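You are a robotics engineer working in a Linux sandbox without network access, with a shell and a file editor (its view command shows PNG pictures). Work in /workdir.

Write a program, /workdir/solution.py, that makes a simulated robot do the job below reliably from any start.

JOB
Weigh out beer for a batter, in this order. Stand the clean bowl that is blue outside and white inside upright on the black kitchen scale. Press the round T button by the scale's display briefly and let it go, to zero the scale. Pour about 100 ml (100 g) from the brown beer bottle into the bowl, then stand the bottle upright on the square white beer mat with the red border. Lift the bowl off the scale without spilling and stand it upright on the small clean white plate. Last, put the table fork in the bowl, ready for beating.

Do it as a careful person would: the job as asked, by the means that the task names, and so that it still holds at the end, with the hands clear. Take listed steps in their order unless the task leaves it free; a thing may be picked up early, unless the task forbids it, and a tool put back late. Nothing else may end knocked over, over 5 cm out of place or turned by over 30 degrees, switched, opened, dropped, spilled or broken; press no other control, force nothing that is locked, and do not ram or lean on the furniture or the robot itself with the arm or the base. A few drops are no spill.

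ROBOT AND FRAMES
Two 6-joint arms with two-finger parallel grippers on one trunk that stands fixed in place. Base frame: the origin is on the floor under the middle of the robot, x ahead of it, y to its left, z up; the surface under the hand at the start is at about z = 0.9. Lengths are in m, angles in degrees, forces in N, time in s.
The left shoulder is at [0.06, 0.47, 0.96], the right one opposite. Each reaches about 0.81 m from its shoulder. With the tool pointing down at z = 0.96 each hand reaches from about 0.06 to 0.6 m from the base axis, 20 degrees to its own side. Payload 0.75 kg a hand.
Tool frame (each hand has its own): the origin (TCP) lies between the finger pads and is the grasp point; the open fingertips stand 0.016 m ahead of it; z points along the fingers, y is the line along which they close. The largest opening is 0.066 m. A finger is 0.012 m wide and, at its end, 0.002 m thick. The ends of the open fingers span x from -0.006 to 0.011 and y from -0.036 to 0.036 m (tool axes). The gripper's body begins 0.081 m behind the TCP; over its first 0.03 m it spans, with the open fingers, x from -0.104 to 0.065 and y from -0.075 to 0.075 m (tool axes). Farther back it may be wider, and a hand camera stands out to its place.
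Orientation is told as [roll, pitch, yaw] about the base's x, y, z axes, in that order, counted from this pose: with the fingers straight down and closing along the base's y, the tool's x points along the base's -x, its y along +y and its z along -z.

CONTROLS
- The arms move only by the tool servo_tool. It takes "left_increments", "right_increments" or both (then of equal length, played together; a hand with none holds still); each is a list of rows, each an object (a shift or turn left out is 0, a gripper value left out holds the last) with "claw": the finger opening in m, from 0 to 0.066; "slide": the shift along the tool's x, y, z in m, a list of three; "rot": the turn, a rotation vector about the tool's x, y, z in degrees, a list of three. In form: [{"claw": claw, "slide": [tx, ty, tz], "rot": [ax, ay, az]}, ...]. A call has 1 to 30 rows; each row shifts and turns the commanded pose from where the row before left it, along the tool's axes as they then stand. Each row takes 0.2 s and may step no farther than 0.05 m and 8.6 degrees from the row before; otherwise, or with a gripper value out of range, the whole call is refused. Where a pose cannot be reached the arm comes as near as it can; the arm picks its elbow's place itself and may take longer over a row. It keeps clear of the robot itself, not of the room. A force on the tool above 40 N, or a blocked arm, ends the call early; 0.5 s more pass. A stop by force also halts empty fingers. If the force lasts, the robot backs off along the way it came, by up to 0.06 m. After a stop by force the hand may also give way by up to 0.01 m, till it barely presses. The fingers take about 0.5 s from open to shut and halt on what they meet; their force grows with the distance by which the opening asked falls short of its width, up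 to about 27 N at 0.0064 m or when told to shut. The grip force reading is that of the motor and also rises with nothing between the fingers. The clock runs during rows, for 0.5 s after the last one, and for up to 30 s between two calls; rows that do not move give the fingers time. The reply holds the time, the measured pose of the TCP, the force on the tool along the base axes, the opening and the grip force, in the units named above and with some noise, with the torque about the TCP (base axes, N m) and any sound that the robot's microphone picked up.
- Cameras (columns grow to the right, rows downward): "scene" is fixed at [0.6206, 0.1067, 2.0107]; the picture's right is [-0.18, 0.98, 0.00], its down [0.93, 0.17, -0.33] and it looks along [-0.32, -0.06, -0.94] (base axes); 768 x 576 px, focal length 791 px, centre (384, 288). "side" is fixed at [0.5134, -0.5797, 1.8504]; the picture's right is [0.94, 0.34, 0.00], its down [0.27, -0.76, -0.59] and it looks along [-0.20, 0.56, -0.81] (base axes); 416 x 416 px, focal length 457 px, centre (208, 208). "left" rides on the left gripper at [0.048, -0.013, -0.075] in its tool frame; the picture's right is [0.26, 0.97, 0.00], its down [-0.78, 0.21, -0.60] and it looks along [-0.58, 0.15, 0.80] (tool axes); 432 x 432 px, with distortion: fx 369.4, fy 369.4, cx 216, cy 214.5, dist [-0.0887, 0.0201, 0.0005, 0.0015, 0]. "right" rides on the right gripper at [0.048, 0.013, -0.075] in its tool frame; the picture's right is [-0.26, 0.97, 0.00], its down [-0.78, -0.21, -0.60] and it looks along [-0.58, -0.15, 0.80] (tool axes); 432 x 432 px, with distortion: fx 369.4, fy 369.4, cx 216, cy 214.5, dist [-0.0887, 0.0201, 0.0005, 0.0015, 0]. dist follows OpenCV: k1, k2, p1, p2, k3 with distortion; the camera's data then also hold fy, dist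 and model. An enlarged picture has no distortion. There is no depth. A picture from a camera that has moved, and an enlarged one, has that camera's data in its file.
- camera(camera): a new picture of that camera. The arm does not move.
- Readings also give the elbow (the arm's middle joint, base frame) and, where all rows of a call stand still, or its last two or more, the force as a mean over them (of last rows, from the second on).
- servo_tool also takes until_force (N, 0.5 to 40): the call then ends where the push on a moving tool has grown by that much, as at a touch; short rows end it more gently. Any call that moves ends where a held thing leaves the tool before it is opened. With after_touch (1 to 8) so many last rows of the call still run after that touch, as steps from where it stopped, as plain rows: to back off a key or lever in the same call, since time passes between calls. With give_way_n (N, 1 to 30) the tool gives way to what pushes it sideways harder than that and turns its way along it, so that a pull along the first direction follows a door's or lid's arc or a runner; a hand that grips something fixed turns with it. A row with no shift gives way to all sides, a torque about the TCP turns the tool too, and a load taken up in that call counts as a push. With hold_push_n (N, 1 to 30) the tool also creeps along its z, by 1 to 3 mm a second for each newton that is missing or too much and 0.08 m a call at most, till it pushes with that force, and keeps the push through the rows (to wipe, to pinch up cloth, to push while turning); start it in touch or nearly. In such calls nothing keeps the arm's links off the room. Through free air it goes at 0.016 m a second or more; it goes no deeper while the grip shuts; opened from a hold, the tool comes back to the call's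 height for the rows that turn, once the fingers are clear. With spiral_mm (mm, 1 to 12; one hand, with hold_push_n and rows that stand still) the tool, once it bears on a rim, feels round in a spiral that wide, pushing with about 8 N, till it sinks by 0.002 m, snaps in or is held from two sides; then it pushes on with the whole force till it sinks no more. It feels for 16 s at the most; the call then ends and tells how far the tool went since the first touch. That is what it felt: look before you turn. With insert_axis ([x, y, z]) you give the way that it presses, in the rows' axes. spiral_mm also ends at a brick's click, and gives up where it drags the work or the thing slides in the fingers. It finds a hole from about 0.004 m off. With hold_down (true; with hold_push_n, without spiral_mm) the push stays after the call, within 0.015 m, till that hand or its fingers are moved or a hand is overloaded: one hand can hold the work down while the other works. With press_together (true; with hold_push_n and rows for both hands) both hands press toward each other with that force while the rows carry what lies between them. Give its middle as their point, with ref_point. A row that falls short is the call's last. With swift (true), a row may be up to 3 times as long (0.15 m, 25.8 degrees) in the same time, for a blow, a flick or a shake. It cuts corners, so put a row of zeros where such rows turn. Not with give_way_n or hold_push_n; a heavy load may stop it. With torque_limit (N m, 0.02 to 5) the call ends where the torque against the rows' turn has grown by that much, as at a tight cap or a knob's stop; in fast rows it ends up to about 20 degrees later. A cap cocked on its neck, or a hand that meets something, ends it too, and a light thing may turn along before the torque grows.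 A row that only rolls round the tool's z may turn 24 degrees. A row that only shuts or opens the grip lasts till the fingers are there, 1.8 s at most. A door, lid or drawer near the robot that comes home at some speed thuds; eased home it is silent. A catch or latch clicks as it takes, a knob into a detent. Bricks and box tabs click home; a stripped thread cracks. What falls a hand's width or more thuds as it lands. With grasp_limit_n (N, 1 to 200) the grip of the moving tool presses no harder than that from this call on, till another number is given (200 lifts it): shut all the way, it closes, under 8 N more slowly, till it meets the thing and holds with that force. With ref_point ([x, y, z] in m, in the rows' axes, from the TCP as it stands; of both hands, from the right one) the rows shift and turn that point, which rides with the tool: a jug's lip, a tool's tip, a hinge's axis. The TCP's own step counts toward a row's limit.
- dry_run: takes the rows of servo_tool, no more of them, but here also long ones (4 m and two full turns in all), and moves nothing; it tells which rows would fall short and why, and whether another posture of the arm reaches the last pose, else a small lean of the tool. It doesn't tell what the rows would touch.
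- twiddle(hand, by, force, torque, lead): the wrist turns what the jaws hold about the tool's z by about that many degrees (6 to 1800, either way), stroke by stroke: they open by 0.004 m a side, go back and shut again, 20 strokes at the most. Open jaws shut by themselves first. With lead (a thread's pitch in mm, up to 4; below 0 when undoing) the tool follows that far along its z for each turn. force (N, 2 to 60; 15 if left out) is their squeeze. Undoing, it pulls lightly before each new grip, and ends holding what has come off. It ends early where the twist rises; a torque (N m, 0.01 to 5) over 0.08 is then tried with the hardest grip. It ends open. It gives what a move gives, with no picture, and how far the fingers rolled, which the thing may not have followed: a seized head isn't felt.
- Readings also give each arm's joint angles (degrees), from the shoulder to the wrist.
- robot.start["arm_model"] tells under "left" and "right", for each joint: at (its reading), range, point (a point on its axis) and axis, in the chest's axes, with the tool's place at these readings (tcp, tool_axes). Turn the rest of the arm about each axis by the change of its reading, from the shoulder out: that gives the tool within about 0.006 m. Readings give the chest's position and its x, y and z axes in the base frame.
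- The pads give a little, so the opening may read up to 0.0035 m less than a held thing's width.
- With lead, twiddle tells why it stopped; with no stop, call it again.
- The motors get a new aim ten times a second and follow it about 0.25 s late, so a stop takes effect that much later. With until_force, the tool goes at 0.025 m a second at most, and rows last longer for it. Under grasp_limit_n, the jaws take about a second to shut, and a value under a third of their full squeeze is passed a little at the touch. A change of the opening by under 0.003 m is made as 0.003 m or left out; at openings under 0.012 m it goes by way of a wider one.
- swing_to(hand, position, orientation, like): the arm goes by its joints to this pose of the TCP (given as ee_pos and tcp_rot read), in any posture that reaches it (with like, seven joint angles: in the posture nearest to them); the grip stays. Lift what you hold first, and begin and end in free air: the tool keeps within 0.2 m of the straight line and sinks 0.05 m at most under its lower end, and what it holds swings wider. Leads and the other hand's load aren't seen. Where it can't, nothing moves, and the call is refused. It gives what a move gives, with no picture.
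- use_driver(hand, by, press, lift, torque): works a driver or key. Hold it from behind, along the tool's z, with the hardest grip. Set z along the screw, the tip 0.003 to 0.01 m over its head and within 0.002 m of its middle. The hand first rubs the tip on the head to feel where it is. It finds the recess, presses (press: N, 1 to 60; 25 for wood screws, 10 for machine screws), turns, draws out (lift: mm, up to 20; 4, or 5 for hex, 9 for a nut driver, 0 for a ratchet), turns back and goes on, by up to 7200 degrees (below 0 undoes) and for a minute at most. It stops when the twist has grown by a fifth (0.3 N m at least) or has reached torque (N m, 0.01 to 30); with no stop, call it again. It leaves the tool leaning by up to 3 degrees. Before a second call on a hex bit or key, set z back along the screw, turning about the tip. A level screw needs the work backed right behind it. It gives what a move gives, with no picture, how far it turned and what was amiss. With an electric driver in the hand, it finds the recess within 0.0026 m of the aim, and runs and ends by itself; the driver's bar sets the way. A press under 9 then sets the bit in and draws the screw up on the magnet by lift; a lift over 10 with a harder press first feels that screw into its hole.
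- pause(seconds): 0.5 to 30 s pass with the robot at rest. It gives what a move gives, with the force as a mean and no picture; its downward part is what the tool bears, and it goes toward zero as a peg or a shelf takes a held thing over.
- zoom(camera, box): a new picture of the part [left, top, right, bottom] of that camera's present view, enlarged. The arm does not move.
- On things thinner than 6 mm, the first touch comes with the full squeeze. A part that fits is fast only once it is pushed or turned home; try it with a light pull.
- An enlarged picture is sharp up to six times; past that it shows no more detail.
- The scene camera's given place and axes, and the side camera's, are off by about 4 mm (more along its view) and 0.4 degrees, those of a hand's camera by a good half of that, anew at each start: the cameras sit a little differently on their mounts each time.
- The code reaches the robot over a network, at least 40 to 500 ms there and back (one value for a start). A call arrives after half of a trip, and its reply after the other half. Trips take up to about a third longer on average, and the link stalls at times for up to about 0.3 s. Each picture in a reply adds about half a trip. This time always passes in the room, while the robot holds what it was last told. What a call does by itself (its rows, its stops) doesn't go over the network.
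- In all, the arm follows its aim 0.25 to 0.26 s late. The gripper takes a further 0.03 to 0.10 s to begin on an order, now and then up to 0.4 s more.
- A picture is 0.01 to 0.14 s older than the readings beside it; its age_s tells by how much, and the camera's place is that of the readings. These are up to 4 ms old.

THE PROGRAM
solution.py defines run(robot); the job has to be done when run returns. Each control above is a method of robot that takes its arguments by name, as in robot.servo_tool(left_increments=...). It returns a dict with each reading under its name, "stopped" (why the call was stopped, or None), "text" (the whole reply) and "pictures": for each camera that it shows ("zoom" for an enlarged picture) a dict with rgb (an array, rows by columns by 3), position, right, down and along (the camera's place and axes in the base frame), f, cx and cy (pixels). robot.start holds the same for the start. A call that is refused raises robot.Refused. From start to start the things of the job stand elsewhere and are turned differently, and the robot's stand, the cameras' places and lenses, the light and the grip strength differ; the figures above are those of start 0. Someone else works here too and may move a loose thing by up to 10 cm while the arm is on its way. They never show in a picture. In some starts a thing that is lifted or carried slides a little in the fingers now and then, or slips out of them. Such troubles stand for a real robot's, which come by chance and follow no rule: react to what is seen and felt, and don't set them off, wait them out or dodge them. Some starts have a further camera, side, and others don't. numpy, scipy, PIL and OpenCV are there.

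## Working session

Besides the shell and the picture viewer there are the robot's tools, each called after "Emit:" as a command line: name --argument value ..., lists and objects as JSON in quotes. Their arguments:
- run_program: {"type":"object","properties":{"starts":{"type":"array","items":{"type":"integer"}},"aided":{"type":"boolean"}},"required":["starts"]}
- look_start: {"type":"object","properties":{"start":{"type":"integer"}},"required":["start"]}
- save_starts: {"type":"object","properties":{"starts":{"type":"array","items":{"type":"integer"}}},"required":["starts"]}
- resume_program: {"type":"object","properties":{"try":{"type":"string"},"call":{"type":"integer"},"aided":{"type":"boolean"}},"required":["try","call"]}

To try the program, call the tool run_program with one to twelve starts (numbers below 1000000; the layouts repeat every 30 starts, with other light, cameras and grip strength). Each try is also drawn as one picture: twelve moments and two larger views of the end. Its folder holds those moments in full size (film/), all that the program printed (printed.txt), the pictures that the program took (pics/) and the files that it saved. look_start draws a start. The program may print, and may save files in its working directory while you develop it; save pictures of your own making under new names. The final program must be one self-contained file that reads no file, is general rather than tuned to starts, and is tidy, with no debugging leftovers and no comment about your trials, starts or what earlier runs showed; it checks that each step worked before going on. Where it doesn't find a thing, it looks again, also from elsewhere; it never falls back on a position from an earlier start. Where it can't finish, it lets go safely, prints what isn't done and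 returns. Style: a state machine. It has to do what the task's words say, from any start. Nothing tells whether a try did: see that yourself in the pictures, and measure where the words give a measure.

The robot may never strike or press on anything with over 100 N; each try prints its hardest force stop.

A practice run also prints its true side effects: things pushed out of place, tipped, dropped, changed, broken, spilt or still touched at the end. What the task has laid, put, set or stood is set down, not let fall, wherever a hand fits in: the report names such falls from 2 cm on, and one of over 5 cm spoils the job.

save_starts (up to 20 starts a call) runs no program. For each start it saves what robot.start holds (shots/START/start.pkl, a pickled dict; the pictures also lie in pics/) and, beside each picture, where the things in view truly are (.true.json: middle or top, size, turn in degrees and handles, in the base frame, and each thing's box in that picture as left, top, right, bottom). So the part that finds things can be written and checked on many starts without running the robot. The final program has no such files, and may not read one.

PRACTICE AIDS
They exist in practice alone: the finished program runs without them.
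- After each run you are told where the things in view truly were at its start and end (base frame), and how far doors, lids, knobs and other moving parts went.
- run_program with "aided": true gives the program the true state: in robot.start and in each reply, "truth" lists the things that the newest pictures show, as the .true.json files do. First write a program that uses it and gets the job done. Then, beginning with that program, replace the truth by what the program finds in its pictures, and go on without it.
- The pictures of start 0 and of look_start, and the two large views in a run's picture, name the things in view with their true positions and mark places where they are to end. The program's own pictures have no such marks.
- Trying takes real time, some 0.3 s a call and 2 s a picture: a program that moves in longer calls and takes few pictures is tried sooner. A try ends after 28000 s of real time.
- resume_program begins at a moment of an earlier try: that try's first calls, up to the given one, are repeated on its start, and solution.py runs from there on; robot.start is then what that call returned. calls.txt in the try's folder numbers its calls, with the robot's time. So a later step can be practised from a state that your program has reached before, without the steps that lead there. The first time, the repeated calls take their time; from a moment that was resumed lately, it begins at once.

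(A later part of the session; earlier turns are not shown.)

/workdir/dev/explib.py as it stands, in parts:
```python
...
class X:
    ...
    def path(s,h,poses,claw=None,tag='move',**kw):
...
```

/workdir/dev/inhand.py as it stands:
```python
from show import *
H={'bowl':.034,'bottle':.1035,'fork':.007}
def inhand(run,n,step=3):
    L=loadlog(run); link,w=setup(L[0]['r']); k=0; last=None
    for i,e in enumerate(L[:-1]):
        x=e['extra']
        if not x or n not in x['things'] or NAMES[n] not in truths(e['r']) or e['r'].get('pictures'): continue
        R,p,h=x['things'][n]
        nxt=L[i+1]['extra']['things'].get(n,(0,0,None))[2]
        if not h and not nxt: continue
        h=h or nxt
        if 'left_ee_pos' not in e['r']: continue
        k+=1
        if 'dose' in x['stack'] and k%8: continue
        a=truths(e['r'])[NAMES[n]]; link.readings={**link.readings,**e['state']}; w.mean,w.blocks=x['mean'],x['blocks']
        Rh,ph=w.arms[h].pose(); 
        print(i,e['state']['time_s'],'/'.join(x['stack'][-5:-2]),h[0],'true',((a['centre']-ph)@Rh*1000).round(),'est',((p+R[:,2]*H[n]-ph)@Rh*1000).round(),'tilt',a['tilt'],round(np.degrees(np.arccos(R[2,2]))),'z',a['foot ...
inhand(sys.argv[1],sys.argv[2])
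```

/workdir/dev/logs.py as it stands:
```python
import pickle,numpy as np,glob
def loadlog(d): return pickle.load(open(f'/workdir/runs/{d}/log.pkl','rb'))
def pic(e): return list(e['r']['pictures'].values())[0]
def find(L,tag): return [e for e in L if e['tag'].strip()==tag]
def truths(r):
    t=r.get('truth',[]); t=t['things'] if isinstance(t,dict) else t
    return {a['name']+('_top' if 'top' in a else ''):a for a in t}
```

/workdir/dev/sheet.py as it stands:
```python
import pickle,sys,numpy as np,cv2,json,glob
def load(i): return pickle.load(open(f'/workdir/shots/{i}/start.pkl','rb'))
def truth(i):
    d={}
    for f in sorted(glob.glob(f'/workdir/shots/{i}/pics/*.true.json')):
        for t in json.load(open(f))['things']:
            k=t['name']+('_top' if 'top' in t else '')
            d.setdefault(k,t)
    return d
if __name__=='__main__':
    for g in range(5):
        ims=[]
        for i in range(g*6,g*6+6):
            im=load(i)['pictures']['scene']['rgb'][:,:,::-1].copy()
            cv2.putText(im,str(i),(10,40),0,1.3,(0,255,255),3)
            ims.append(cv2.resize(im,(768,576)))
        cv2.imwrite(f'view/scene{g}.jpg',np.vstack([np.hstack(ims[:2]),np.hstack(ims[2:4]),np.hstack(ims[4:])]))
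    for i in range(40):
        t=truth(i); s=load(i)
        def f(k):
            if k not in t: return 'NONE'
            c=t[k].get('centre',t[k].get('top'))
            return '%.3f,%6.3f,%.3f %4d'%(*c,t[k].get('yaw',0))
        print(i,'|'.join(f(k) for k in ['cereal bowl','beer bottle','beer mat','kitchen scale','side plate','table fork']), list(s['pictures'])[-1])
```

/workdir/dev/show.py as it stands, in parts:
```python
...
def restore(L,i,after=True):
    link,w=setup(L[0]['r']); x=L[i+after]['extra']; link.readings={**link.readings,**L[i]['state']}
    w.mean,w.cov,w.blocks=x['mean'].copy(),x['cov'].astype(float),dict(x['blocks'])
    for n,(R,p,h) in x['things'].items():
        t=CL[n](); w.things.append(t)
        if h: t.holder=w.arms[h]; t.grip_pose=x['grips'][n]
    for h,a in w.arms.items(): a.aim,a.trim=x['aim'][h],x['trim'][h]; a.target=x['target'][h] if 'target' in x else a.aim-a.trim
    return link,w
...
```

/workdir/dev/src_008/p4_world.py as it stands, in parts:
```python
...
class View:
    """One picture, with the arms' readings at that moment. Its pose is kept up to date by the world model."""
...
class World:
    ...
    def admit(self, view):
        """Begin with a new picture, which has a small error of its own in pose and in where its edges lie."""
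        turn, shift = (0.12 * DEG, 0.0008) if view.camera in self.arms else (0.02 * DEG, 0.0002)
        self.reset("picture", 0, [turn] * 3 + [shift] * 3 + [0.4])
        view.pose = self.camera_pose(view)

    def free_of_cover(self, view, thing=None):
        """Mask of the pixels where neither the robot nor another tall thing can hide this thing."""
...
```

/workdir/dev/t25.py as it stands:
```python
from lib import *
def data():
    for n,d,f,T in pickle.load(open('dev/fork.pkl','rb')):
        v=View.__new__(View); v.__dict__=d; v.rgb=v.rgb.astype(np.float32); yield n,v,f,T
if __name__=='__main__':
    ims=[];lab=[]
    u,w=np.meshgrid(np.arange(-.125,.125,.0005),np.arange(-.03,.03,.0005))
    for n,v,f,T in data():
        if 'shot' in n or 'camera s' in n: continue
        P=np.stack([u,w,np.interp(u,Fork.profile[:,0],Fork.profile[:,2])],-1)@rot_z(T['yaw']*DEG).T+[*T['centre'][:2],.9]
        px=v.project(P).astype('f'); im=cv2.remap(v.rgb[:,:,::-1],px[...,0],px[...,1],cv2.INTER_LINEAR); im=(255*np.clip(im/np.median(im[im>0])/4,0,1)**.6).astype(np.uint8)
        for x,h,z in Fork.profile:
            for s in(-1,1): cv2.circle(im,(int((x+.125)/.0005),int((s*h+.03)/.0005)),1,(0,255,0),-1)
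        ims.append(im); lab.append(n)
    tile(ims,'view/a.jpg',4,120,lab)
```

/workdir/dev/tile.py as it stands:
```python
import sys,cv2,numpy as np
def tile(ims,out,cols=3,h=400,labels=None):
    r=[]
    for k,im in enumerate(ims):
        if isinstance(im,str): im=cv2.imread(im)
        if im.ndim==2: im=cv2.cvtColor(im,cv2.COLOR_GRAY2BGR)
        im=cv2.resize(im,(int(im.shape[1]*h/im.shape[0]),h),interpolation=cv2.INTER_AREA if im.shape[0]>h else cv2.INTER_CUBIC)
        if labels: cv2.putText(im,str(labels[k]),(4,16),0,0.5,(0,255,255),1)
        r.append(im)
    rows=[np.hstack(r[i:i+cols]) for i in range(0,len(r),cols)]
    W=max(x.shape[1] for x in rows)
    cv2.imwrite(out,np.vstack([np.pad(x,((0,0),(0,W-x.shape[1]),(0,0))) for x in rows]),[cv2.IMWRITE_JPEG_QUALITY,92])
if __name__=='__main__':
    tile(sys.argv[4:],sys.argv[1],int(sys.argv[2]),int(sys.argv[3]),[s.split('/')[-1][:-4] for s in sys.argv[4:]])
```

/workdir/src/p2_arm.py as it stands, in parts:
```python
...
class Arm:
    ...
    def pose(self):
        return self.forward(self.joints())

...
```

Emit:
run_program --starts '[3,6,7,8,9,10,11,12,13,14,15,16]' --aided true

```text
start 3: the program ran to its end; ended at 44 s after 36 calls; force stops 0; side effects: fork is still touched; picture: runs/009_start3/film.png
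truly, at the start (base frame, m): cereal bowl middle [0.389, 0.132, 0.934], turned 57.0 degrees; kitchen scale pan top [0.478, -0.09, 0.918], turned -90.0 degrees; kitchen scale tare button middle [0.374, -0.145, 0.919], slid to -0.0 (shut 0.0, open 0.002); beer bottle middle [0.553, 0.131, 1.004], turned 19.0 degrees; beer mat middle [0.345, 0.339, 0.901], turned -66.0 degrees; side plate top [0.47, -0.29, 0.906], turned -90.0 degrees; table fork middle [0.302, -0.34, 0.907], turned -93.0 degrees; sink plug middle [0.415, 0.63, 0.913], turned -90.0 degrees; side plate middle [0.47, -0.29, 0.91], turned -90.0 degrees; dish brush middle [0.421, -0.755, 0.916], turned 0.0 degrees; spoon middle [0.425, 0.8, 0.909], turned -78.0 degrees; relief valve middle [0.678, -0.563, 0.96], slid to -0.0 (shut 0.0, open 0.008); dishwasher program dial middle [0.298, -0.258, 0.777], turned to 0.0 degrees (shut 0.0, open 240.0); sprayer plunger middle [0.665, -0.579, 0.928], slid to 0.0 (shut 0.0, open 0.085)
truly, at the end (base frame, m): cereal bowl middle [0.389, 0.132, 0.934], turned 57.0 degrees; kitchen scale pan top [0.478, -0.09, 0.918], turned -90.0 degrees; kitchen scale tare button middle [0.374, -0.145, 0.919], slid to -0.0 (shut 0.0, open 0.002); beer bottle middle [0.553, 0.131, 1.004], turned 19.0 degrees; beer mat middle [0.345, 0.339, 0.901], turned -66.0 degrees; side plate top [0.47, -0.29, 0.906], turned -90.0 degrees; table fork middle [0.301, -0.341, 0.957], turned -93.0 degrees; side plate middle [0.47, -0.29, 0.91], turned -90.0 degrees; dishwasher program dial middle [0.298, -0.258, 0.777], turned to 0.0 degrees (shut 0.0, open 240.0); kitchen scale middle [0.46, -0.09, 0.909], turned -90.0 degrees; spoon middle [0.425, 0.8, 0.909], turned -78.0 degrees; sink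 plug middle [0.415, 0.63, 0.913], turned -90.0 degrees; sprayer pump head middle [0.689, -0.472, 0.945], turned -5.0 degrees; sprayer plunger middle [0.665, -0.579, 0.928], slid to 0.0 (shut 0.0, open 0.085); dish brush middle [0.421, -0.755, 0.916], turned 0.0 degrees
truly, parts that move: kitchen scale tare button slides from 0 (shut) to 2 (open) mm: -0 at the start, -0 to -0 on the way, -0 at the end; relief valve slides from 0 (shut) to 8 (open) mm: -0 at the start, -0 to -0 on the way, -0 at the end; dishwasher program dial turns from 0 (shut) to 240 (open) degrees: 0 at the start, 0 to 0 on the way, 0 at the end; sprayer plunger slides from 0 (shut) to 85 (open) mm: 0 at the start, 0 to 0 on the way, 0 at the end; dishwasher start button slides from 0 (shut) to 2 (open) mm: -0 at the start, -0 to -0 on the way, -0 at the end

start 6: the program ran to its end; ended at 55 s after 33 calls; force stops 0; side effects: fork is still touched; picture: runs/009_start6/film.png
truly, at the start (base frame, m): cereal bowl middle [0.42, 0.124, 0.934], turned 35.0 degrees; kitchen scale pan top [0.528, -0.14, 0.918], turned -90.0 degrees; kitchen scale tare button middle [0.424, -0.195, 0.919], slid to -0.0 (shut 0.0, open 0.002); beer bottle middle [0.611, 0.083, 1.004], turned 29.0 degrees; beer mat middle [0.4, 0.323, 0.901], turned 16.0 degrees; side plate top [0.52, -0.34, 0.906], turned -90.0 degrees; table fork middle [0.38, -0.319, 0.907], turned -90.0 degrees; sink plug middle [0.465, 0.58, 0.913], turned -90.0 degrees; kitchen scale middle [0.51, -0.14, 0.909], turned -90.0 degrees; spoon middle [0.475, 0.75, 0.909], turned -78.0 degrees; side plate middle [0.52, -0.34, 0.91], turned -90.0 degrees; dishwasher power button middle [0.357, -0.248, 0.771],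 slid to -0.0 (shut 0.0, open 0.002)
truly, at the end (base frame, m): cereal bowl middle [0.42, 0.124, 0.934], turned 35.0 degrees; kitchen scale pan top [0.528, -0.14, 0.918], turned -90.0 degrees; kitchen scale tare button middle [0.424, -0.195, 0.919], slid to -0.0 (shut 0.0, open 0.002); beer bottle middle [0.611, 0.083, 1.004], turned 29.0 degrees; beer mat middle [0.4, 0.323, 0.901], turned 16.0 degrees; side plate top [0.52, -0.34, 0.906], turned -90.0 degrees; table fork middle [0.38, -0.32, 0.954], turned -90.0 degrees; side plate middle [0.52, -0.34, 0.91], turned -90.0 degrees; kitchen scale middle [0.51, -0.14, 0.909], turned -90.0 degrees; spoon middle [0.475, 0.75, 0.909], turned -78.0 degrees; sink plug middle [0.465, 0.58, 0.913], turned -90.0 degrees; dish drainer middle [0.798, -0.227, 0.95], turned -90.0 degrees; sprayer pump head middle [0.739, -0.522, 0.945], turned -5.0 degrees
truly, parts that move: kitchen scale tare button slides from 0 (shut) to 2 (open) mm: -0 at the start, -0 to -0 on the way, -0 at the end; dishwasher power button slides from 0 (shut) to 2 (open) mm: -0 at the start, -0 to -0 on the way, -0 at the end; dishwasher program dial turns from 0 (shut) to 240 (open) degrees: 0 at the start, 0 to 0 on the way, 0 at the end; sprayer plunger slides from 0 (shut) to 85 (open) mm: 0 at the start, 0 to 0 on the way, 0 at the end

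start 7: the program ran to its end; ended at 38 s after 35 calls; force stops 0; side effects: fork is still touched; picture: runs/009_start7/film.png
truly, at the start (base frame, m): cereal bowl middle [0.412, 0.204, 0.934], turned -168.0 degrees; kitchen scale pan top [0.478, 0.01, 0.918], turned -90.0 degrees; kitchen scale tare button middle [0.374, -0.045, 0.919], slid to -0.0 (shut 0.0, open 0.002); beer bottle middle [0.564, 0.201, 1.004], turned -51.0 degrees; beer mat middle [0.346, 0.431, 0.901], turned 133.0 degrees; side plate top [0.47, -0.19, 0.906], turned -90.0 degrees; table fork middle [0.336, -0.203, 0.907], turned -90.0 degrees; dish brush middle [0.421, -0.655, 0.916], turned 0.0 degrees; kitchen scale middle [0.46, 0.01, 0.909], turned -90.0 degrees; side plate middle [0.47, -0.19, 0.91], turned -90.0 degrees; relief valve middle [0.678, -0.463, 0.96], slid to -0.0 (shut 0.0, open 0.008); sprayer plunger middle [0.665, -0.479, 0.928], slid to 0.0 (shut 0.0, open 0.085); funnel middle [0.655, -0.615, 0.962], turned -90.0 degrees
truly, at the end (base frame, m): cereal bowl middle [0.412, 0.204, 0.934], turned -168.0 degrees; kitchen scale pan top [0.478, 0.01, 0.918], turned -90.0 degrees; kitchen scale tare button middle [0.374, -0.045, 0.919], slid to -0.0 (shut 0.0, open 0.002); beer bottle middle [0.564, 0.201, 1.004], turned -51.0 degrees; beer mat middle [0.346, 0.431, 0.901], turned 133.0 degrees; side plate top [0.47, -0.19, 0.906], turned -90.0 degrees; table fork middle [0.331, -0.204, 0.958], turned -91.0 degrees; side plate middle [0.47, -0.19, 0.91], turned -90.0 degrees; kitchen scale middle [0.46, 0.01, 0.909], turned -90.0 degrees; sink plug middle [0.415, 0.73, 0.913], turned -90.0 degrees; spoon middle [0.425, 0.9, 0.909], turned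 -78.0 degrees; sprayer pump head middle [0.689, -0.372, 0.945], turned -5.0 degrees; dish drainer middle [0.748, -0.077, 0.95], turned -90.0 degrees
truly, parts that move: kitchen scale tare button slides from 0 (shut) to 2 (open) mm: -0 at the start, -0 to -0 on the way, -0 at the end; relief valve slides from 0 (shut) to 8 (open) mm: -0 at the start, -0 to -0 on the way, -0 at the end; sprayer plunger slides from 0 (shut) to 85 (open) mm: 0 at the start, 0 to 0 on the way, 0 at the end

start 8: the program ran to its end; ended at 41 s after 36 calls; force stops 0; side effects: fork is still touched; picture: runs/009_start8/film.png
truly, at the start (base frame, m): cereal bowl middle [0.348, 0.13, 0.934], turned -20.0 degrees; kitchen scale pan top [0.428, -0.09, 0.918], turned -90.0 degrees; kitchen scale tare button middle [0.324, -0.145, 0.919], slid to -0.0 (shut 0.0, open 0.002); beer bottle middle [0.548, 0.127, 1.004], turned -51.0 degrees; beer mat middle [0.376, 0.291, 0.902], turned -4.0 degrees; side plate top [0.42, -0.29, 0.906], turned -90.0 degrees; table fork middle [0.266, -0.295, 0.907], turned -83.0 degrees; kitchen scale middle [0.41, -0.09, 0.909], turned -90.0 degrees; side plate middle [0.42, -0.29, 0.91], turned -90.0 degrees
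truly, at the end (base frame, m): cereal bowl middle [0.348, 0.13, 0.934], turned -20.0 degrees; kitchen scale pan top [0.428, -0.09, 0.918], turned -90.0 degrees; kitchen scale tare button middle [0.324, -0.145, 0.919], slid to -0.0 (shut 0.0, open 0.002); beer bottle middle [0.548, 0.127, 1.004], turned -51.0 degrees; beer mat middle [0.376, 0.291, 0.902], turned -4.0 degrees; side plate top [0.42, -0.29, 0.906], turned -90.0 degrees; table fork middle [0.265, -0.296, 0.959], turned -83.0 degrees; side plate middle [0.42, -0.29, 0.91], turned -90.0 degrees; kitchen scale middle [0.41, -0.09, 0.909], turned -90.0 degrees; sink plug middle [0.365, 0.63, 0.913], turned -90.0 degrees; sprayer pump head middle [0.639, -0.472, 0.945], turned -5.0 degrees
truly, parts that move: kitchen scale tare button slides from 0 (shut) to 2 (open) mm: -0 at the start, -0 to -0 on the way, -0 at the end; sprayer plunger slides from 0 (shut) to 85 (open) mm: 0 at the start, 0 to 0 on the way, 0 at the end

start 9: the program ran to its end; ended at 40 s after 36 calls; force stops 0; side effects: fork is still touched; picture: runs/009_start9/film.png
truly, at the start (base frame, m): cereal bowl middle [0.337, 0.168, 0.934], turned 154.0 degrees; kitchen scale pan top [0.428, -0.04, 0.918], turned -90.0 degrees; kitchen scale tare button middle [0.324, -0.095, 0.919], slid to -0.0 (shut 0.0, open 0.002); beer bottle middle [0.497, 0.123, 1.004], turned 68.0 degrees; beer mat middle [0.372, 0.38, 0.902], turned 159.0 degrees; side plate top [0.42, -0.24, 0.906], turned -90.0 degrees; table fork middle [0.255, -0.172, 0.907], turned -84.0 degrees; dish brush middle [0.371, -0.705, 0.916], turned 0.0 degrees; kitchen scale middle [0.41, -0.04, 0.909], turned -90.0 degrees; side plate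 middle [0.42, -0.24, 0.91], turned -90.0 degrees; relief valve middle [0.628, -0.513, 0.96], slid to -0.0 (shut 0.0, open 0.008); sprayer plunger middle [0.615, -0.529, 0.928], slid to 0.0 (shut 0.0, open 0.085); sprayer pump head middle [0.639, -0.422, 0.945], turned -5.0 degrees; funnel middle [0.605, -0.665, 0.962], turned -90.0 degrees; thumb lever middle [0.661, -0.53, 0.912], turned to -0.0 degrees (shut 0.0, open 14.0)
truly, at the end (base frame, m): cereal bowl middle [0.337, 0.168, 0.934], turned 154.0 degrees; kitchen scale pan top [0.428, -0.04, 0.918], turned -90.0 degrees; kitchen scale tare button middle [0.324, -0.095, 0.919], slid to -0.0 (shut 0.0, open 0.002); beer bottle middle [0.497, 0.123, 1.004], turned 68.0 degrees; beer mat middle [0.372, 0.38, 0.902], turned 159.0 degrees; side plate top [0.42, -0.24, 0.906], turned -90.0 degrees; table fork middle [0.248, -0.172, 0.963], turned -83.0 degrees; side plate middle [0.42, -0.24, 0.91], turned -90.0 degrees; kitchen scale middle [0.41, -0.04, 0.909], turned -90.0 degrees
truly, parts that move: kitchen scale tare button slides from 0 (shut) to 2 (open) mm: -0 at the start, -0 to -0 on the way, -0 at the end; relief valve slides from 0 (shut) to 8 (open) mm: -0 at the start, -0 to -0 on the way, -0 at the end; sprayer plunger slides from 0 (shut) to 85 (open) mm: 0 at the start, 0 to 0 on the way, 0 at the end; thumb lever turns from 0 (shut) to 14 (open) degrees: -0 at the start, -0 to -0 on the way, -0 at the end

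start 10: the program ran to its end; ended at 44 s after 35 calls; force stops 0; side effects: fork is still touched; picture: runs/009_start10/film.png
truly, at the start (base frame, m): cereal bowl middle [0.337, 0.165, 0.934], turned -102.0 degrees; kitchen scale pan top [0.428, -0.04, 0.918], turned -90.0 degrees; kitchen scale tare button middle [0.324, -0.095, 0.919], slid to -0.0 (shut 0.0, open 0.002); beer bottle middle [0.548, 0.138, 1.004], turned -29.0 degrees; beer mat middle [0.267, 0.392, 0.901], turned -175.0 degrees; side plate top [0.42, -0.24, 0.906], turned -90.0 degrees; table fork middle [0.28, -0.219, 0.907], turned -90.0 degrees; dish brush middle [0.371, -0.705, 0.916], turned 0.0 degrees; side plate middle [0.42, -0.24, 0.91], turned -90.0 degrees; kitchen scale middle [0.41, -0.04, 0.909], turned -90.0 degrees; relief valve middle [0.628, -0.513, 0.96], slid to -0.0 (shut 0.0, open 0.008); sprayer plunger middle [0.615, -0.529, 0.928], slid to 0.0 (shut 0.0, open 0.085); sprayer pump head middle [0.639, -0.422, 0.945], turned -5.0 degrees; funnel middle [0.605, -0.665, 0.962], turned -90.0 degrees; patterned tumbler middle [0.652, 0.109, 0.946], turned -78.0 degrees
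truly, at the end (base frame, m): cereal bowl middle [0.337, 0.165, 0.934], turned -102.0 degrees; kitchen scale pan top [0.428, -0.04, 0.918], turned -90.0 degrees; kitchen scale tare button middle [0.324, -0.095, 0.919], slid to -0.0 (shut 0.0, open 0.002); beer bottle middle [0.548, 0.138, 1.004], turned -29.0 degrees; beer mat middle [0.267, 0.392, 0.901], turned -175.0 degrees; side plate top [0.42, -0.24, 0.906], turned -90.0 degrees; table fork middle [0.269, -0.219, 0.957], turned -91.0 degrees; side plate middle [0.42, -0.24, 0.91], turned -90.0 degrees; dishwasher program dial middle [0.248, -0.208, 0.777], turned to 0.0 degrees (shut 0.0, open 240.0); kitchen scale middle [0.41, -0.04, 0.909], turned -90.0 degrees; sink plug middle [0.365, 0.68, 0.913], turned -90.0 degrees; spoon middle [0.375, 0.85, 0.909], turned -78.0 degrees; dish drainer middle [0.698, -0.127, 0.95], turned -90.0 degrees
truly, parts that move: kitchen scale tare button slides from 0 (shut) to 2 (open) mm: -0 at the start, -0 to -0 on the way, -0 at the end; relief valve slides from 0 (shut) to 8 (open) mm: -0 at the start, -0 to -0 on the way, -0 at the end; sprayer plunger slides from 0 (shut) to 85 (open) mm: 0 at the start, 0 to 0 on the way, 0 at the end; dishwasher program dial turns from 0 (shut) to 240 (open) degrees: 0 at the start, 0 to 0 on the way, 0 at the end

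start 11: the program ran to its end; ended at 41 s after 34 calls; force stops 0; side effects: fork is still touched; picture: runs/009_start11/film.png
truly, at the start (base frame, m): cereal bowl middle [0.324, 0.161, 0.934], turned 91.0 degrees; kitchen scale pan top [0.428, -0.04, 0.918], turned -90.0 degrees; kitchen scale tare button middle [0.324, -0.095, 0.919], slid to -0.0 (shut 0.0, open 0.002); beer bottle middle [0.455, 0.165, 1.004], turned 160.0 degrees; beer mat middle [0.29, 0.372, 0.901], turned 164.0 degrees; side plate top [0.42, -0.24, 0.906], turned -90.0 degrees; table fork middle [0.28, -0.219, 0.907], turned -90.0 degrees; kitchen scale middle [0.41, -0.04, 0.909], turned -90.0 degrees; dish brush middle [0.371, -0.705, 0.916], turned 0.0 degrees; side plate middle [0.42, -0.24, 0.91], turned -90.0 degrees; relief valve middle [0.628, -0.513, 0.96], slid to -0.0 (shut 0.0, open 0.008); sprayer plunger middle [0.615, -0.529, 0.928], slid to 0.0 (shut 0.0, open 0.085); sprayer pump head middle [0.639, -0.422, 0.945], turned -5.0 degrees; funnel middle [0.605, -0.665, 0.962], turned -90.0 degrees; thumb lever middle [0.661, -0.53, 0.912], turned to -0.0 degrees (shut 0.0, open 14.0)
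truly, at the end (base frame, m): cereal bowl middle [0.324, 0.161, 0.934], turned 91.0 degrees; kitchen scale pan top [0.428, -0.04, 0.918], turned -90.0 degrees; kitchen scale tare button middle [0.324, -0.095, 0.919], slid to -0.0 (shut 0.0, open 0.002); beer bottle middle [0.455, 0.165, 1.004], turned 160.0 degrees; beer mat middle [0.29, 0.372, 0.901], turned 164.0 degrees; side plate top [0.42, -0.24, 0.906], turned -90.0 degrees; table fork middle [0.28, -0.22, 0.957], turned -90.0 degrees; side plate middle [0.42, -0.24, 0.91], turned -90.0 degrees; kitchen scale middle [0.41, -0.04, 0.909], turned -90.0 degrees; sink plug middle [0.365, 0.68, 0.913], turned -90.0 degrees; spoon middle [0.375, 0.85, 0.909], turned -78.0 degrees; dish drainer middle [0.698, -0.127, 0.95], turned -90.0 degrees; sprayer pump head middle [0.639, -0.422, 0.945], turned -5.0 degrees
truly, parts that move: kitchen scale tare button slides from 0 (shut) to 2 (open) mm: -0 at the start, -0 to -0 on the way, -0 at the end; relief valve slides from 0 (shut) to 8 (open) mm: -0 at the start, -0 to -0 on the way, -0 at the end; sprayer plunger slides from 0 (shut) to 85 (open) mm: 0 at the start, 0 to 0 on the way, 0 at the end; thumb lever turns from 0 (shut) to 14 (open) degrees: -0 at the start, -0 to -0 on the way, -0 at the end

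start 12: the program ran to its end; ended at 45 s after 36 calls; force stops 0; side effects: fork is still touched; picture: runs/009_start12/film.png
truly, at the start (base frame, m): cereal bowl middle [0.29, 0.056, 0.934], turned 87.0 degrees; kitchen scale pan top [0.428, -0.14, 0.918], turned -90.0 degrees; kitchen scale tare button middle [0.324, -0.195, 0.919], slid to -0.0 (shut 0.0, open 0.002); beer bottle middle [0.541, 0.054, 1.004], turned 148.0 degrees; beer mat middle [0.314, 0.204, 0.901], turned -4.0 degrees; side plate top [0.42, -0.34, 0.906], turned -90.0 degrees; table fork middle [0.272, -0.366, 0.907], turned 104.0 degrees; kitchen scale middle [0.41, -0.14, 0.909], turned -90.0 degrees; sink plug middle [0.365, 0.58, 0.913], turned -90.0 degrees; side plate middle [0.42, -0.34, 0.91], turned -90.0 degrees; spoon middle [0.375, 0.75, 0.909], turned -78.0 degrees
truly, at the end (base frame, m): cereal bowl middle [0.29, 0.056, 0.934], turned 87.0 degrees; kitchen scale pan top [0.428, -0.14, 0.918], turned -90.0 degrees; kitchen scale tare button middle [0.324, -0.195, 0.919], slid to -0.0 (shut 0.0, open 0.002); beer bottle middle [0.541, 0.054, 1.004], turned 148.0 degrees; beer mat middle [0.314, 0.204, 0.901], turned -4.0 degrees; side plate top [0.42, -0.34, 0.906], turned -90.0 degrees; table fork middle [0.274, -0.368, 0.96], turned 104.0 degrees; side plate middle [0.42, -0.34, 0.91], turned -90.0 degrees; kitchen scale middle [0.41, -0.14, 0.909], turned -90.0 degrees; spoon middle [0.375, 0.75, 0.909], turned -78.0 degrees; sink plug middle [0.365, 0.58, 0.913], turned -90.0 degrees; sprayer pump head middle [0.639, -0.522, 0.945], turned -5.0 degrees
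truly, parts that move: kitchen scale tare button slides from 0 (shut) to 2 (open) mm: -0 at the start, -0 to -0 on the way, -0 at the end

start 13: the program ran to its end; ended at 50 s after 36 calls; force stops 0; side effects: fork was dropped, not set down; table fork was let fall 9 cm into its place; picture: runs/009_start13/film.png
truly, at the start (base frame, m): cereal bowl middle [0.427, 0.113, 0.934], turned -169.0 degrees; kitchen scale pan top [0.428, -0.09, 0.918], turned -90.0 degrees; kitchen scale tare button middle [0.324, -0.145, 0.919], slid to -0.0 (shut 0.0, open 0.002); beer bottle middle [0.576, 0.124, 1.004], turned -90.0 degrees; beer mat middle [0.298, 0.368, 0.901], turned 7.0 degrees; side plate top [0.42, -0.29, 0.906], turned -90.0 degrees; table fork middle [0.28, -0.337, 0.907], turned 99.0 degrees; kitchen scale middle [0.41, -0.09, 0.909], turned -90.0 degrees; side plate middle [0.42, -0.29, 0.91], turned -90.0 degrees
truly, at the end (base frame, m): cereal bowl middle [0.427, 0.113, 0.934], turned -169.0 degrees; kitchen scale pan top [0.428, -0.09, 0.918], turned -90.0 degrees; kitchen scale tare button middle [0.324, -0.145, 0.919], slid to -0.0 (shut 0.0, open 0.002); beer bottle middle [0.576, 0.124, 1.004], turned -90.0 degrees; beer mat middle [0.298, 0.368, 0.901], turned 7.0 degrees; side plate top [0.42, -0.29, 0.906], turned -90.0 degrees; table fork middle [0.311, -0.341, 0.906], turned 110.0 degrees; side plate middle [0.42, -0.29, 0.91], turned -90.0 degrees; kitchen scale middle [0.41, -0.09, 0.909], turned -90.0 degrees; sink plug middle [0.365, 0.63, 0.913], turned -90.0 degrees; sprayer pump head middle [0.639, -0.472, 0.945], turned -5.0 degrees; sprayer plunger middle [0.615, -0.579, 0.928], slid to 0.0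 (shut 0.0, open 0.085)
truly, parts that move: kitchen scale tare button slides from 0 (shut) to 2 (open) mm: -0 at the start, -0 to -0 on the way, -0 at the end; sprayer plunger slides from 0 (shut) to 85 (open) mm: 0 at the start, 0 to 0 on the way, 0 at the end

start 14: the program ran to its end; ended at 47 s after 34 calls; force stops 0; side effects: fork is still touched; picture: runs/009_start14/film.png
truly, at the start (base frame, m): cereal bowl middle [0.335, 0.077, 0.934], turned -13.0 degrees; kitchen scale pan top [0.428, -0.14, 0.918], turned -90.0 degrees; kitchen scale tare button middle [0.324, -0.195, 0.919], slid to -0.0 (shut 0.0, open 0.002); beer bottle middle [0.546, 0.011, 1.004], turned 101.0 degrees; beer mat middle [0.289, 0.311, 0.901], turned 85.0 degrees; side plate top [0.411, -0.383, 0.906], turned -92.0 degrees; table fork middle [0.254, -0.394, 0.907], turned -87.0 degrees; kitchen scale middle [0.41, -0.14, 0.909], turned -90.0 degrees; sink plug middle [0.365, 0.58, 0.913], turned -90.0 degrees; side plate middle [0.411, -0.383, 0.91], turned -92.0 degrees; spoon middle [0.375, 0.75, 0.909], turned -78.0 degrees
truly, at the end (base frame, m): cereal bowl middle [0.335, 0.077, 0.934], turned -13.0 degrees; kitchen scale pan top [0.428, -0.14, 0.918], turned -90.0 degrees; kitchen scale tare button middle [0.324, -0.195, 0.919], slid to -0.0 (shut 0.0, open 0.002); beer bottle middle [0.546, 0.011, 1.004], turned 101.0 degrees; beer mat middle [0.289, 0.311, 0.901], turned 85.0 degrees; side plate top [0.411, -0.383, 0.906], turned -92.0 degrees; table fork middle [0.251, -0.393, 0.957], turned -88.0 degrees; side plate middle [0.411, -0.383, 0.91], turned -92.0 degrees; kitchen scale middle [0.41, -0.14, 0.909], turned -90.0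 degrees; spoon middle [0.375, 0.75, 0.909], turned -78.0 degrees; sink plug middle [0.365, 0.58, 0.913], turned -90.0 degrees; sprayer pump head middle [0.639, -0.522, 0.945], turned -5.0 degrees; sprayer plunger middle [0.615, -0.629, 0.928], slid to 0.0 (shut 0.0, open 0.085); relief valve middle [0.628, -0.613, 0.96], slid to -0.0 (shut 0.0, open 0.008); dish brush middle [0.371, -0.805, 0.916], turned 0.0 degrees
truly, parts that move: kitchen scale tare button slides from 0 (shut) to 2 (open) mm: -0 at the start, -0 to -0 on the way, -0 at the end; relief valve slides from 0 (shut) to 8 (open) mm: -0 at the start, -0 to -0 on the way, -0 at the end; sprayer plunger slides from 0 (shut) to 85 (open) mm: 0 at the start, 0 to 0 on the way, 0 at the end

start 15: the program ran to its end; ended at 59 s after 37 calls; force stops 0; side effects: fork is still touched; picture: runs/009_start15/film.png
truly, at the start (base frame, m): cereal bowl middle [0.407, 0.136, 0.934], turned -178.0 degrees; kitchen scale pan top [0.428, -0.04, 0.918], turned -90.0 degrees; kitchen scale tare button middle [0.324, -0.095, 0.919], slid to -0.0 (shut 0.0, open 0.002); beer bottle middle [0.544, 0.113, 1.004], turned 51.0 degrees; beer mat middle [0.364, 0.324, 0.902], turned -110.0 degrees; side plate top [0.42, -0.24, 0.906], turned -90.0 degrees; table fork middle [0.252, -0.258, 0.907], turned 85.0 degrees; kitchen scale middle [0.41, -0.04, 0.909], turned -90.0 degrees; side plate middle [0.42, -0.24, 0.91], turned -90.0 degrees; patterned tumbler middle [0.652, 0.109, 0.946], turned -78.0 degrees
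truly, at the end (base frame, m): cereal bowl middle [0.407, 0.136, 0.934], turned -178.0 degrees; kitchen scale pan top [0.428, -0.04, 0.918], turned -90.0 degrees; kitchen scale tare button middle [0.324, -0.095, 0.919], slid to -0.0 (shut 0.0, open 0.002); beer bottle middle [0.544, 0.113, 1.004], turned 51.0 degrees; beer mat middle [0.364, 0.324, 0.902], turned -110.0 degrees; side plate top [0.42, -0.24, 0.906], turned -90.0 degrees; table fork middle [0.254, -0.257, 0.958], turned 85.0 degrees; side plate middle [0.42, -0.24, 0.91], turned -90.0 degrees; kitchen scale middle [0.41, -0.04, 0.909], turned -90.0 degrees; sink plug middle [0.365, 0.68, 0.913], turned -90.0 degrees; sprayer pump head middle [0.639, -0.422, 0.945], turned -5.0 degrees
truly, parts that move: kitchen scale tare button slides from 0 (shut) to 2 (open) mm: -0 at the start, -0 to -0 on the way, -0 at the end; relief valve slides from 0 (shut) to 8 (open) mm: -0 at the start, -0 to -0 on the way, -0 at the end; sprayer plunger slides from 0 (shut) to 85 (open) mm: 0 at the start, 0 to 0 on the way, 0 at the end

start 16: the program ran to its end; ended at 47 s after 36 calls; force stops 0; side effects: fork is still touched; picture: runs/009_start16/film.png
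truly, at the start (base frame, m): cereal bowl middle [0.33, 0.218, 0.934], turned -44.0 degrees; kitchen scale pan top [0.428, 0.01, 0.918], turned -90.0 degrees; kitchen scale tare button middle [0.324, -0.045, 0.919], slid to -0.0 (shut 0.0, open 0.002); beer bottle middle [0.511, 0.233, 1.004], turned -113.0 degrees; beer mat middle [0.353, 0.409, 0.901], turned 115.0 degrees; side plate top [0.42, -0.19, 0.906], turned -90.0 degrees; table fork middle [0.265, -0.236, 0.907], turned 86.0 degrees; dish brush middle [0.371, -0.655, 0.916], turned 0.0 degrees; kitchen scale middle [0.41, 0.01, 0.909], turned -90.0 degrees; relief valve middle [0.628, -0.463, 0.96], slid to -0.0 (shut 0.0, open 0.008); sprayer plunger middle [0.615, -0.479, 0.928], slid to 0.0 (shut 0.0, open 0.085); side plate middle [0.42, -0.19, 0.91], turned -90.0 degrees; funnel middle [0.605, -0.615, 0.962], turned -90.0 degrees; sprayer pump head middle [0.639, -0.372, 0.945], turned -5.0 degrees; thumb lever middle [0.661, -0.48, 0.912], turned to -0.0 degrees (shut 0.0, open 14.0)
truly, at the end (base frame, m): cereal bowl middle [0.33, 0.218, 0.934], turned -44.0 degrees; kitchen scale pan top [0.428, 0.01, 0.918], turned -90.0 degrees; kitchen scale tare button middle [0.324, -0.045, 0.919], slid to -0.0 (shut 0.0, open 0.002); beer bottle middle [0.511, 0.233, 1.004], turned -113.0 degrees; beer mat middle [0.353, 0.409, 0.901], turned 115.0 degrees; side plate top [0.42, -0.19, 0.906], turned -90.0 degrees; table fork middle [0.263, -0.235, 0.958], turned 86.0 degrees; side plate middle [0.42, -0.19, 0.91], turned -90.0 degrees; kitchen scale middle [0.41, 0.01, 0.909], turned -90.0 degrees; sink plug middle [0.365, 0.73, 0.913], turned -90.0 degrees; spoon middle [0.375, 0.9, 0.909],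 turned -78.0 degrees; sprayer pump head middle [0.639, -0.372, 0.945], turned -5.0 degrees; sprayer plunger middle [0.615, -0.479, 0.928], slid to 0.0 (shut 0.0, open 0.085); relief valve middle [0.628, -0.463, 0.96], slid to -0.0 (shut 0.0, open 0.008)
truly, parts that move: kitchen scale tare button slides from 0 (shut) to 2 (open) mm: -0 at the start, -0 to -0 on the way, -0 at the end; relief valve slides from 0 (shut) to 8 (open) mm: -0 at the start, -0 to -0 on the way, -0 at the end; sprayer plunger slides from 0 (shut) to 85 (open) mm: 0 at the start, 0 to 0 on the way, 0 at the end; thumb lever turns from 0 (shut) to 14 (open) degrees: -0 at the start, -0 to -0 on the way, -0 at the end
```

```bash
cd /workdir; export OMP_NUM_THREADS=1 OPENBLAS_NUM_THREADS=1; cat > dev/t27.py <<'E'
from lib import *
import collections
for d in sorted(glob.glob(f'runs/{sys.argv[1]}_start*')):
    L=loadlog(d[5:]); W=[(e['tag'].split()[0],*e['extra']['wall'],e['state']['time_s']) for e in L if e['extra']]
    agg=collections.defaultdict(lambda:np.zeros(4))
    for a,b in zip(W,W[1:]): agg[b[0]]+=(1,b[1]-a[1],b[2]-a[2],b[3]-a[3])
    print(d[5:],time.strftime('%H:%M:%S',time.gmtime(W[0][1])),f'wall {W[-1][1]-W[0][1]:.0f} cpu {W[-1][2]:.0f}',{k[:5]:v.round().astype(int).tolist() for k,v in agg.items()})
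E
python3 dev/t27.py 009; cat runs/009_start13/out.txt; python3 dev/inhand.py 009_start13 fork;  python3 dev/inhand.py 009_start10 fork
```

```text
009_start10 01:13:44 wall 68 cpu 5 {'swing': [1, 2, 0, 2], 'camer': [9, 12, 0, 0], 'zoom': [11, 23, 4, 0], 'servo': [13, 31, 1, 39]}
009_start11 01:12:12 wall 78 cpu 5 {'swing': [1, 3, 0, 2], 'camer': [9, 15, 0, 0], 'zoom': [11, 23, 4, 0], 'servo': [12, 38, 1, 36]}
009_start12 01:12:54 wall 83 cpu 5 {'swing': [1, 4, 0, 3], 'camer': [9, 13, 0, 0], 'zoom': [11, 24, 4, 0], 'servo': [14, 43, 1, 40]}
009_start13 01:12:12 wall 88 cpu 5 {'swing': [1, 4, 0, 3], 'camer': [9, 12, 0, 0], 'zoom': [11, 24, 4, 0], 'servo': [14, 48, 1, 44]}
009_start14 01:13:43 wall 72 cpu 5 {'swing': [1, 3, 0, 3], 'camer': [9, 13, 0, 0], 'zoom': [11, 25, 4, 0], 'servo': [12, 30, 1, 42]}
009_start15 01:13:41 wall 82 cpu 5 {'swing': [1, 4, 0, 3], 'camer': [9, 13, 0, 0], 'zoom': [11, 24, 4, 0], 'servo': [15, 40, 1, 52]}
009_start16 01:13:43 wall 70 cpu 5 {'swing': [1, 2, 0, 2], 'camer': [9, 10, 0, 0], 'zoom': [11, 21, 4, 0], 'servo': [14, 36, 1, 42]}
009_start3 01:12:53 wall 83 cpu 5 {'swing': [1, 3, 0, 2], 'camer': [9, 15, 0, 0], 'zoom': [11, 27, 4, 0], 'servo': [14, 38, 1, 40]}
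009_start6 01:12:10 wall 95 cpu 5 {'swing': [1, 4, 0, 4], 'camer': [9, 19, 0, 0], 'zoom': [11, 30, 4, 0], 'servo': [11, 42, 1, 48]}
009_start7 01:12:11 wall 75 cpu 6 {'swing': [1, 2, 0, 2], 'camer': [9, 13, 0, 0], 'zoom': [11, 22, 4, 0], 'servo': [13, 37, 1, 34]}
009_start8 01:12:56 wall 78 cpu 5 {'swing': [1, 4, 0, 3], 'camer': [9, 13, 0, 0], 'zoom': [11, 25, 4, 0], 'servo': [14, 36, 1, 34]}
009_start9 01:12:56 wall 78 cpu 5 {'swing': [1, 2, 0, 2], 'camer': [9, 13, 0, 0], 'zoom': [11, 24, 4, 0], 'servo': [14, 38, 1, 35]}
right [ 31.2465 -17.9526 120.5809   0.      77.3717 112.2465]
done 50.1 0.0
30 46.0 take/grip r true [ 1. -4. 11.] est [ 0. -0. 11.] tilt 1 0 z 0.9 w 0.0066 sag 2 
31 47.6 shift/move/follow r true [ 1. -3. 12.] est [ 1.  2. 59.] tilt 1 0 z 0.946 w 0.0066 sag 10 
34 49.0 shift/move/follow r true [ 2. -4. 28.] est [ 1. -1. 59.] tilt 15 1 z 0.969 w 0.0078 sag 12 
35 50.1 shift/move/follow r true [ -9.  29. 109.] est [-0. -1. 11.] tilt 179 0 z 0.897 w 0.0 sag 0 
29 39.4 take/grip r true [-0. 12. 12.] est [-0. -0. 12.] tilt 0 0 z 0.9 w 0.0067 sag 0 
30 41.1 shift/move/follow r true [ 1. 11. 12.] est [-0. -1. 60.] tilt 0 0 z 0.948 w 0.0067 sag 14 
33 42.7 shift/move/follow r true [ 1. 11. 13.] est [ 1.  0. 62.] tilt 0 0 z 0.997 w 0.0067 sag 15 
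34 43.8 shift/move/follow r true [ 1. 11. 12.] est [ -0.   0. -34.] tilt 0 0 z 0.95 w 0.0067 sag -1 
```

```bash
cd /workdir/dev; export OMP_NUM_THREADS=1 OPENBLAS_NUM_THREADS=1; python3 - <<'E'
from lib import *
import os; os.chdir('/workdir')
ims=[];lab=[]
for s in (3,6,7,8,9,10,11,12,13,14,15,16):
    L=loadlog(f'009_start{s}'); E=[e for e in L[1:] if e['r'].get('pictures') and 'look' in e['tag']]
    ims.append(pic(E[0])['rgb'][:,:,::-1].copy()); lab.append(s)
L=loadlog('009_start13'); 
for e in L[-8:]:
    if e['r'].get('pictures'): ims.append(pic(e)['rgb'][:,:,::-1].copy()); lab.append(e['tag'])
tile(ims,'view/a.jpg',5,340,lab)
E
```

```text
(no output)
```

View /workdir/view/a.jpg

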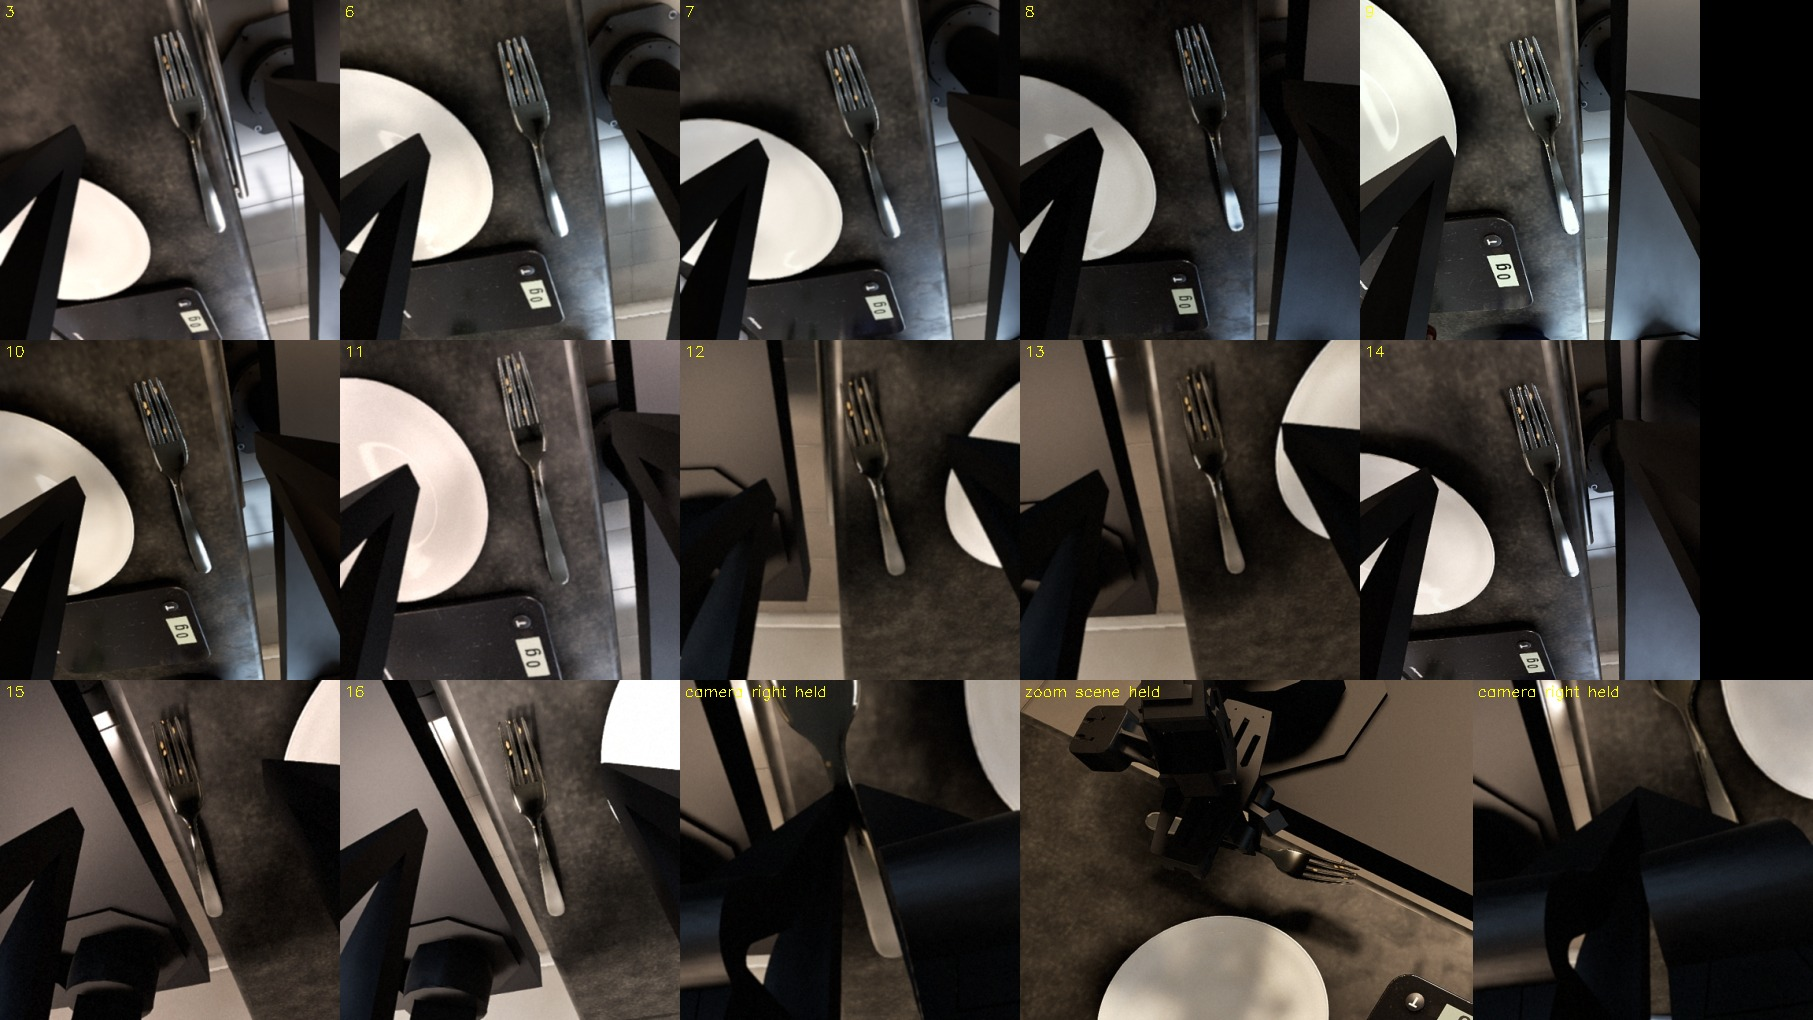

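```bash
cd /workdir; export OMP_NUM_THREADS=1 OPENBLAS_NUM_THREADS=1; cat > dev/forkdata.py <<'E'
from show import *
D=[]
for run in sorted(glob.glob('runs/00[89]_start*')):
    run=run[5:]; L=loadlog(run); s=int(run[9:]); T=truth(s)['table fork']
    for i,e in enumerate(L[:-1]):
        if not e['extra'] or not e['r'].get('pictures'): continue
        if e['extra']['things'].get('fork',(0,0,None))[2]: break
        tag=e['tag'].split()
        if run[:3]=='008' and not(tag[0]=='zoom' and tag[-1]=='fork_to_bowl' and 'find' in e['extra']['stack']): continue
        if run[:3]=='009' and tag[-1] not in('tiles','close','look'): continue
        link,w=restore(L,i); v=View(e['kw']['camera'],pic(e),w.arms); w.admit(v)
        v.rgb=v.rgb.astype(np.float16)
        D.append((f"{s} {i} {tag[1]} {tag[-1][:5]}",v.__dict__,w.free_of_cover(v),{**T,'things':{t.name:w.pose(t) for t in w.things}}))
pickle.dump(D,open('dev/fork.pkl','wb')); print(len(D))
E
python3 dev/forkdata.py; python3 - <<'E'
import sys; sys.path.insert(0,'dev')
from t25 import *
D=[d for d in data() if 'scene tiles' in d[0]][::2]
tile([np.clip(v.rgb[:,:,::-1],0,255).astype(np.uint8) for n,v,f,T in D],'view/a.jpg',4,340,[d[0] for d in D])
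E
```

```text
96
```

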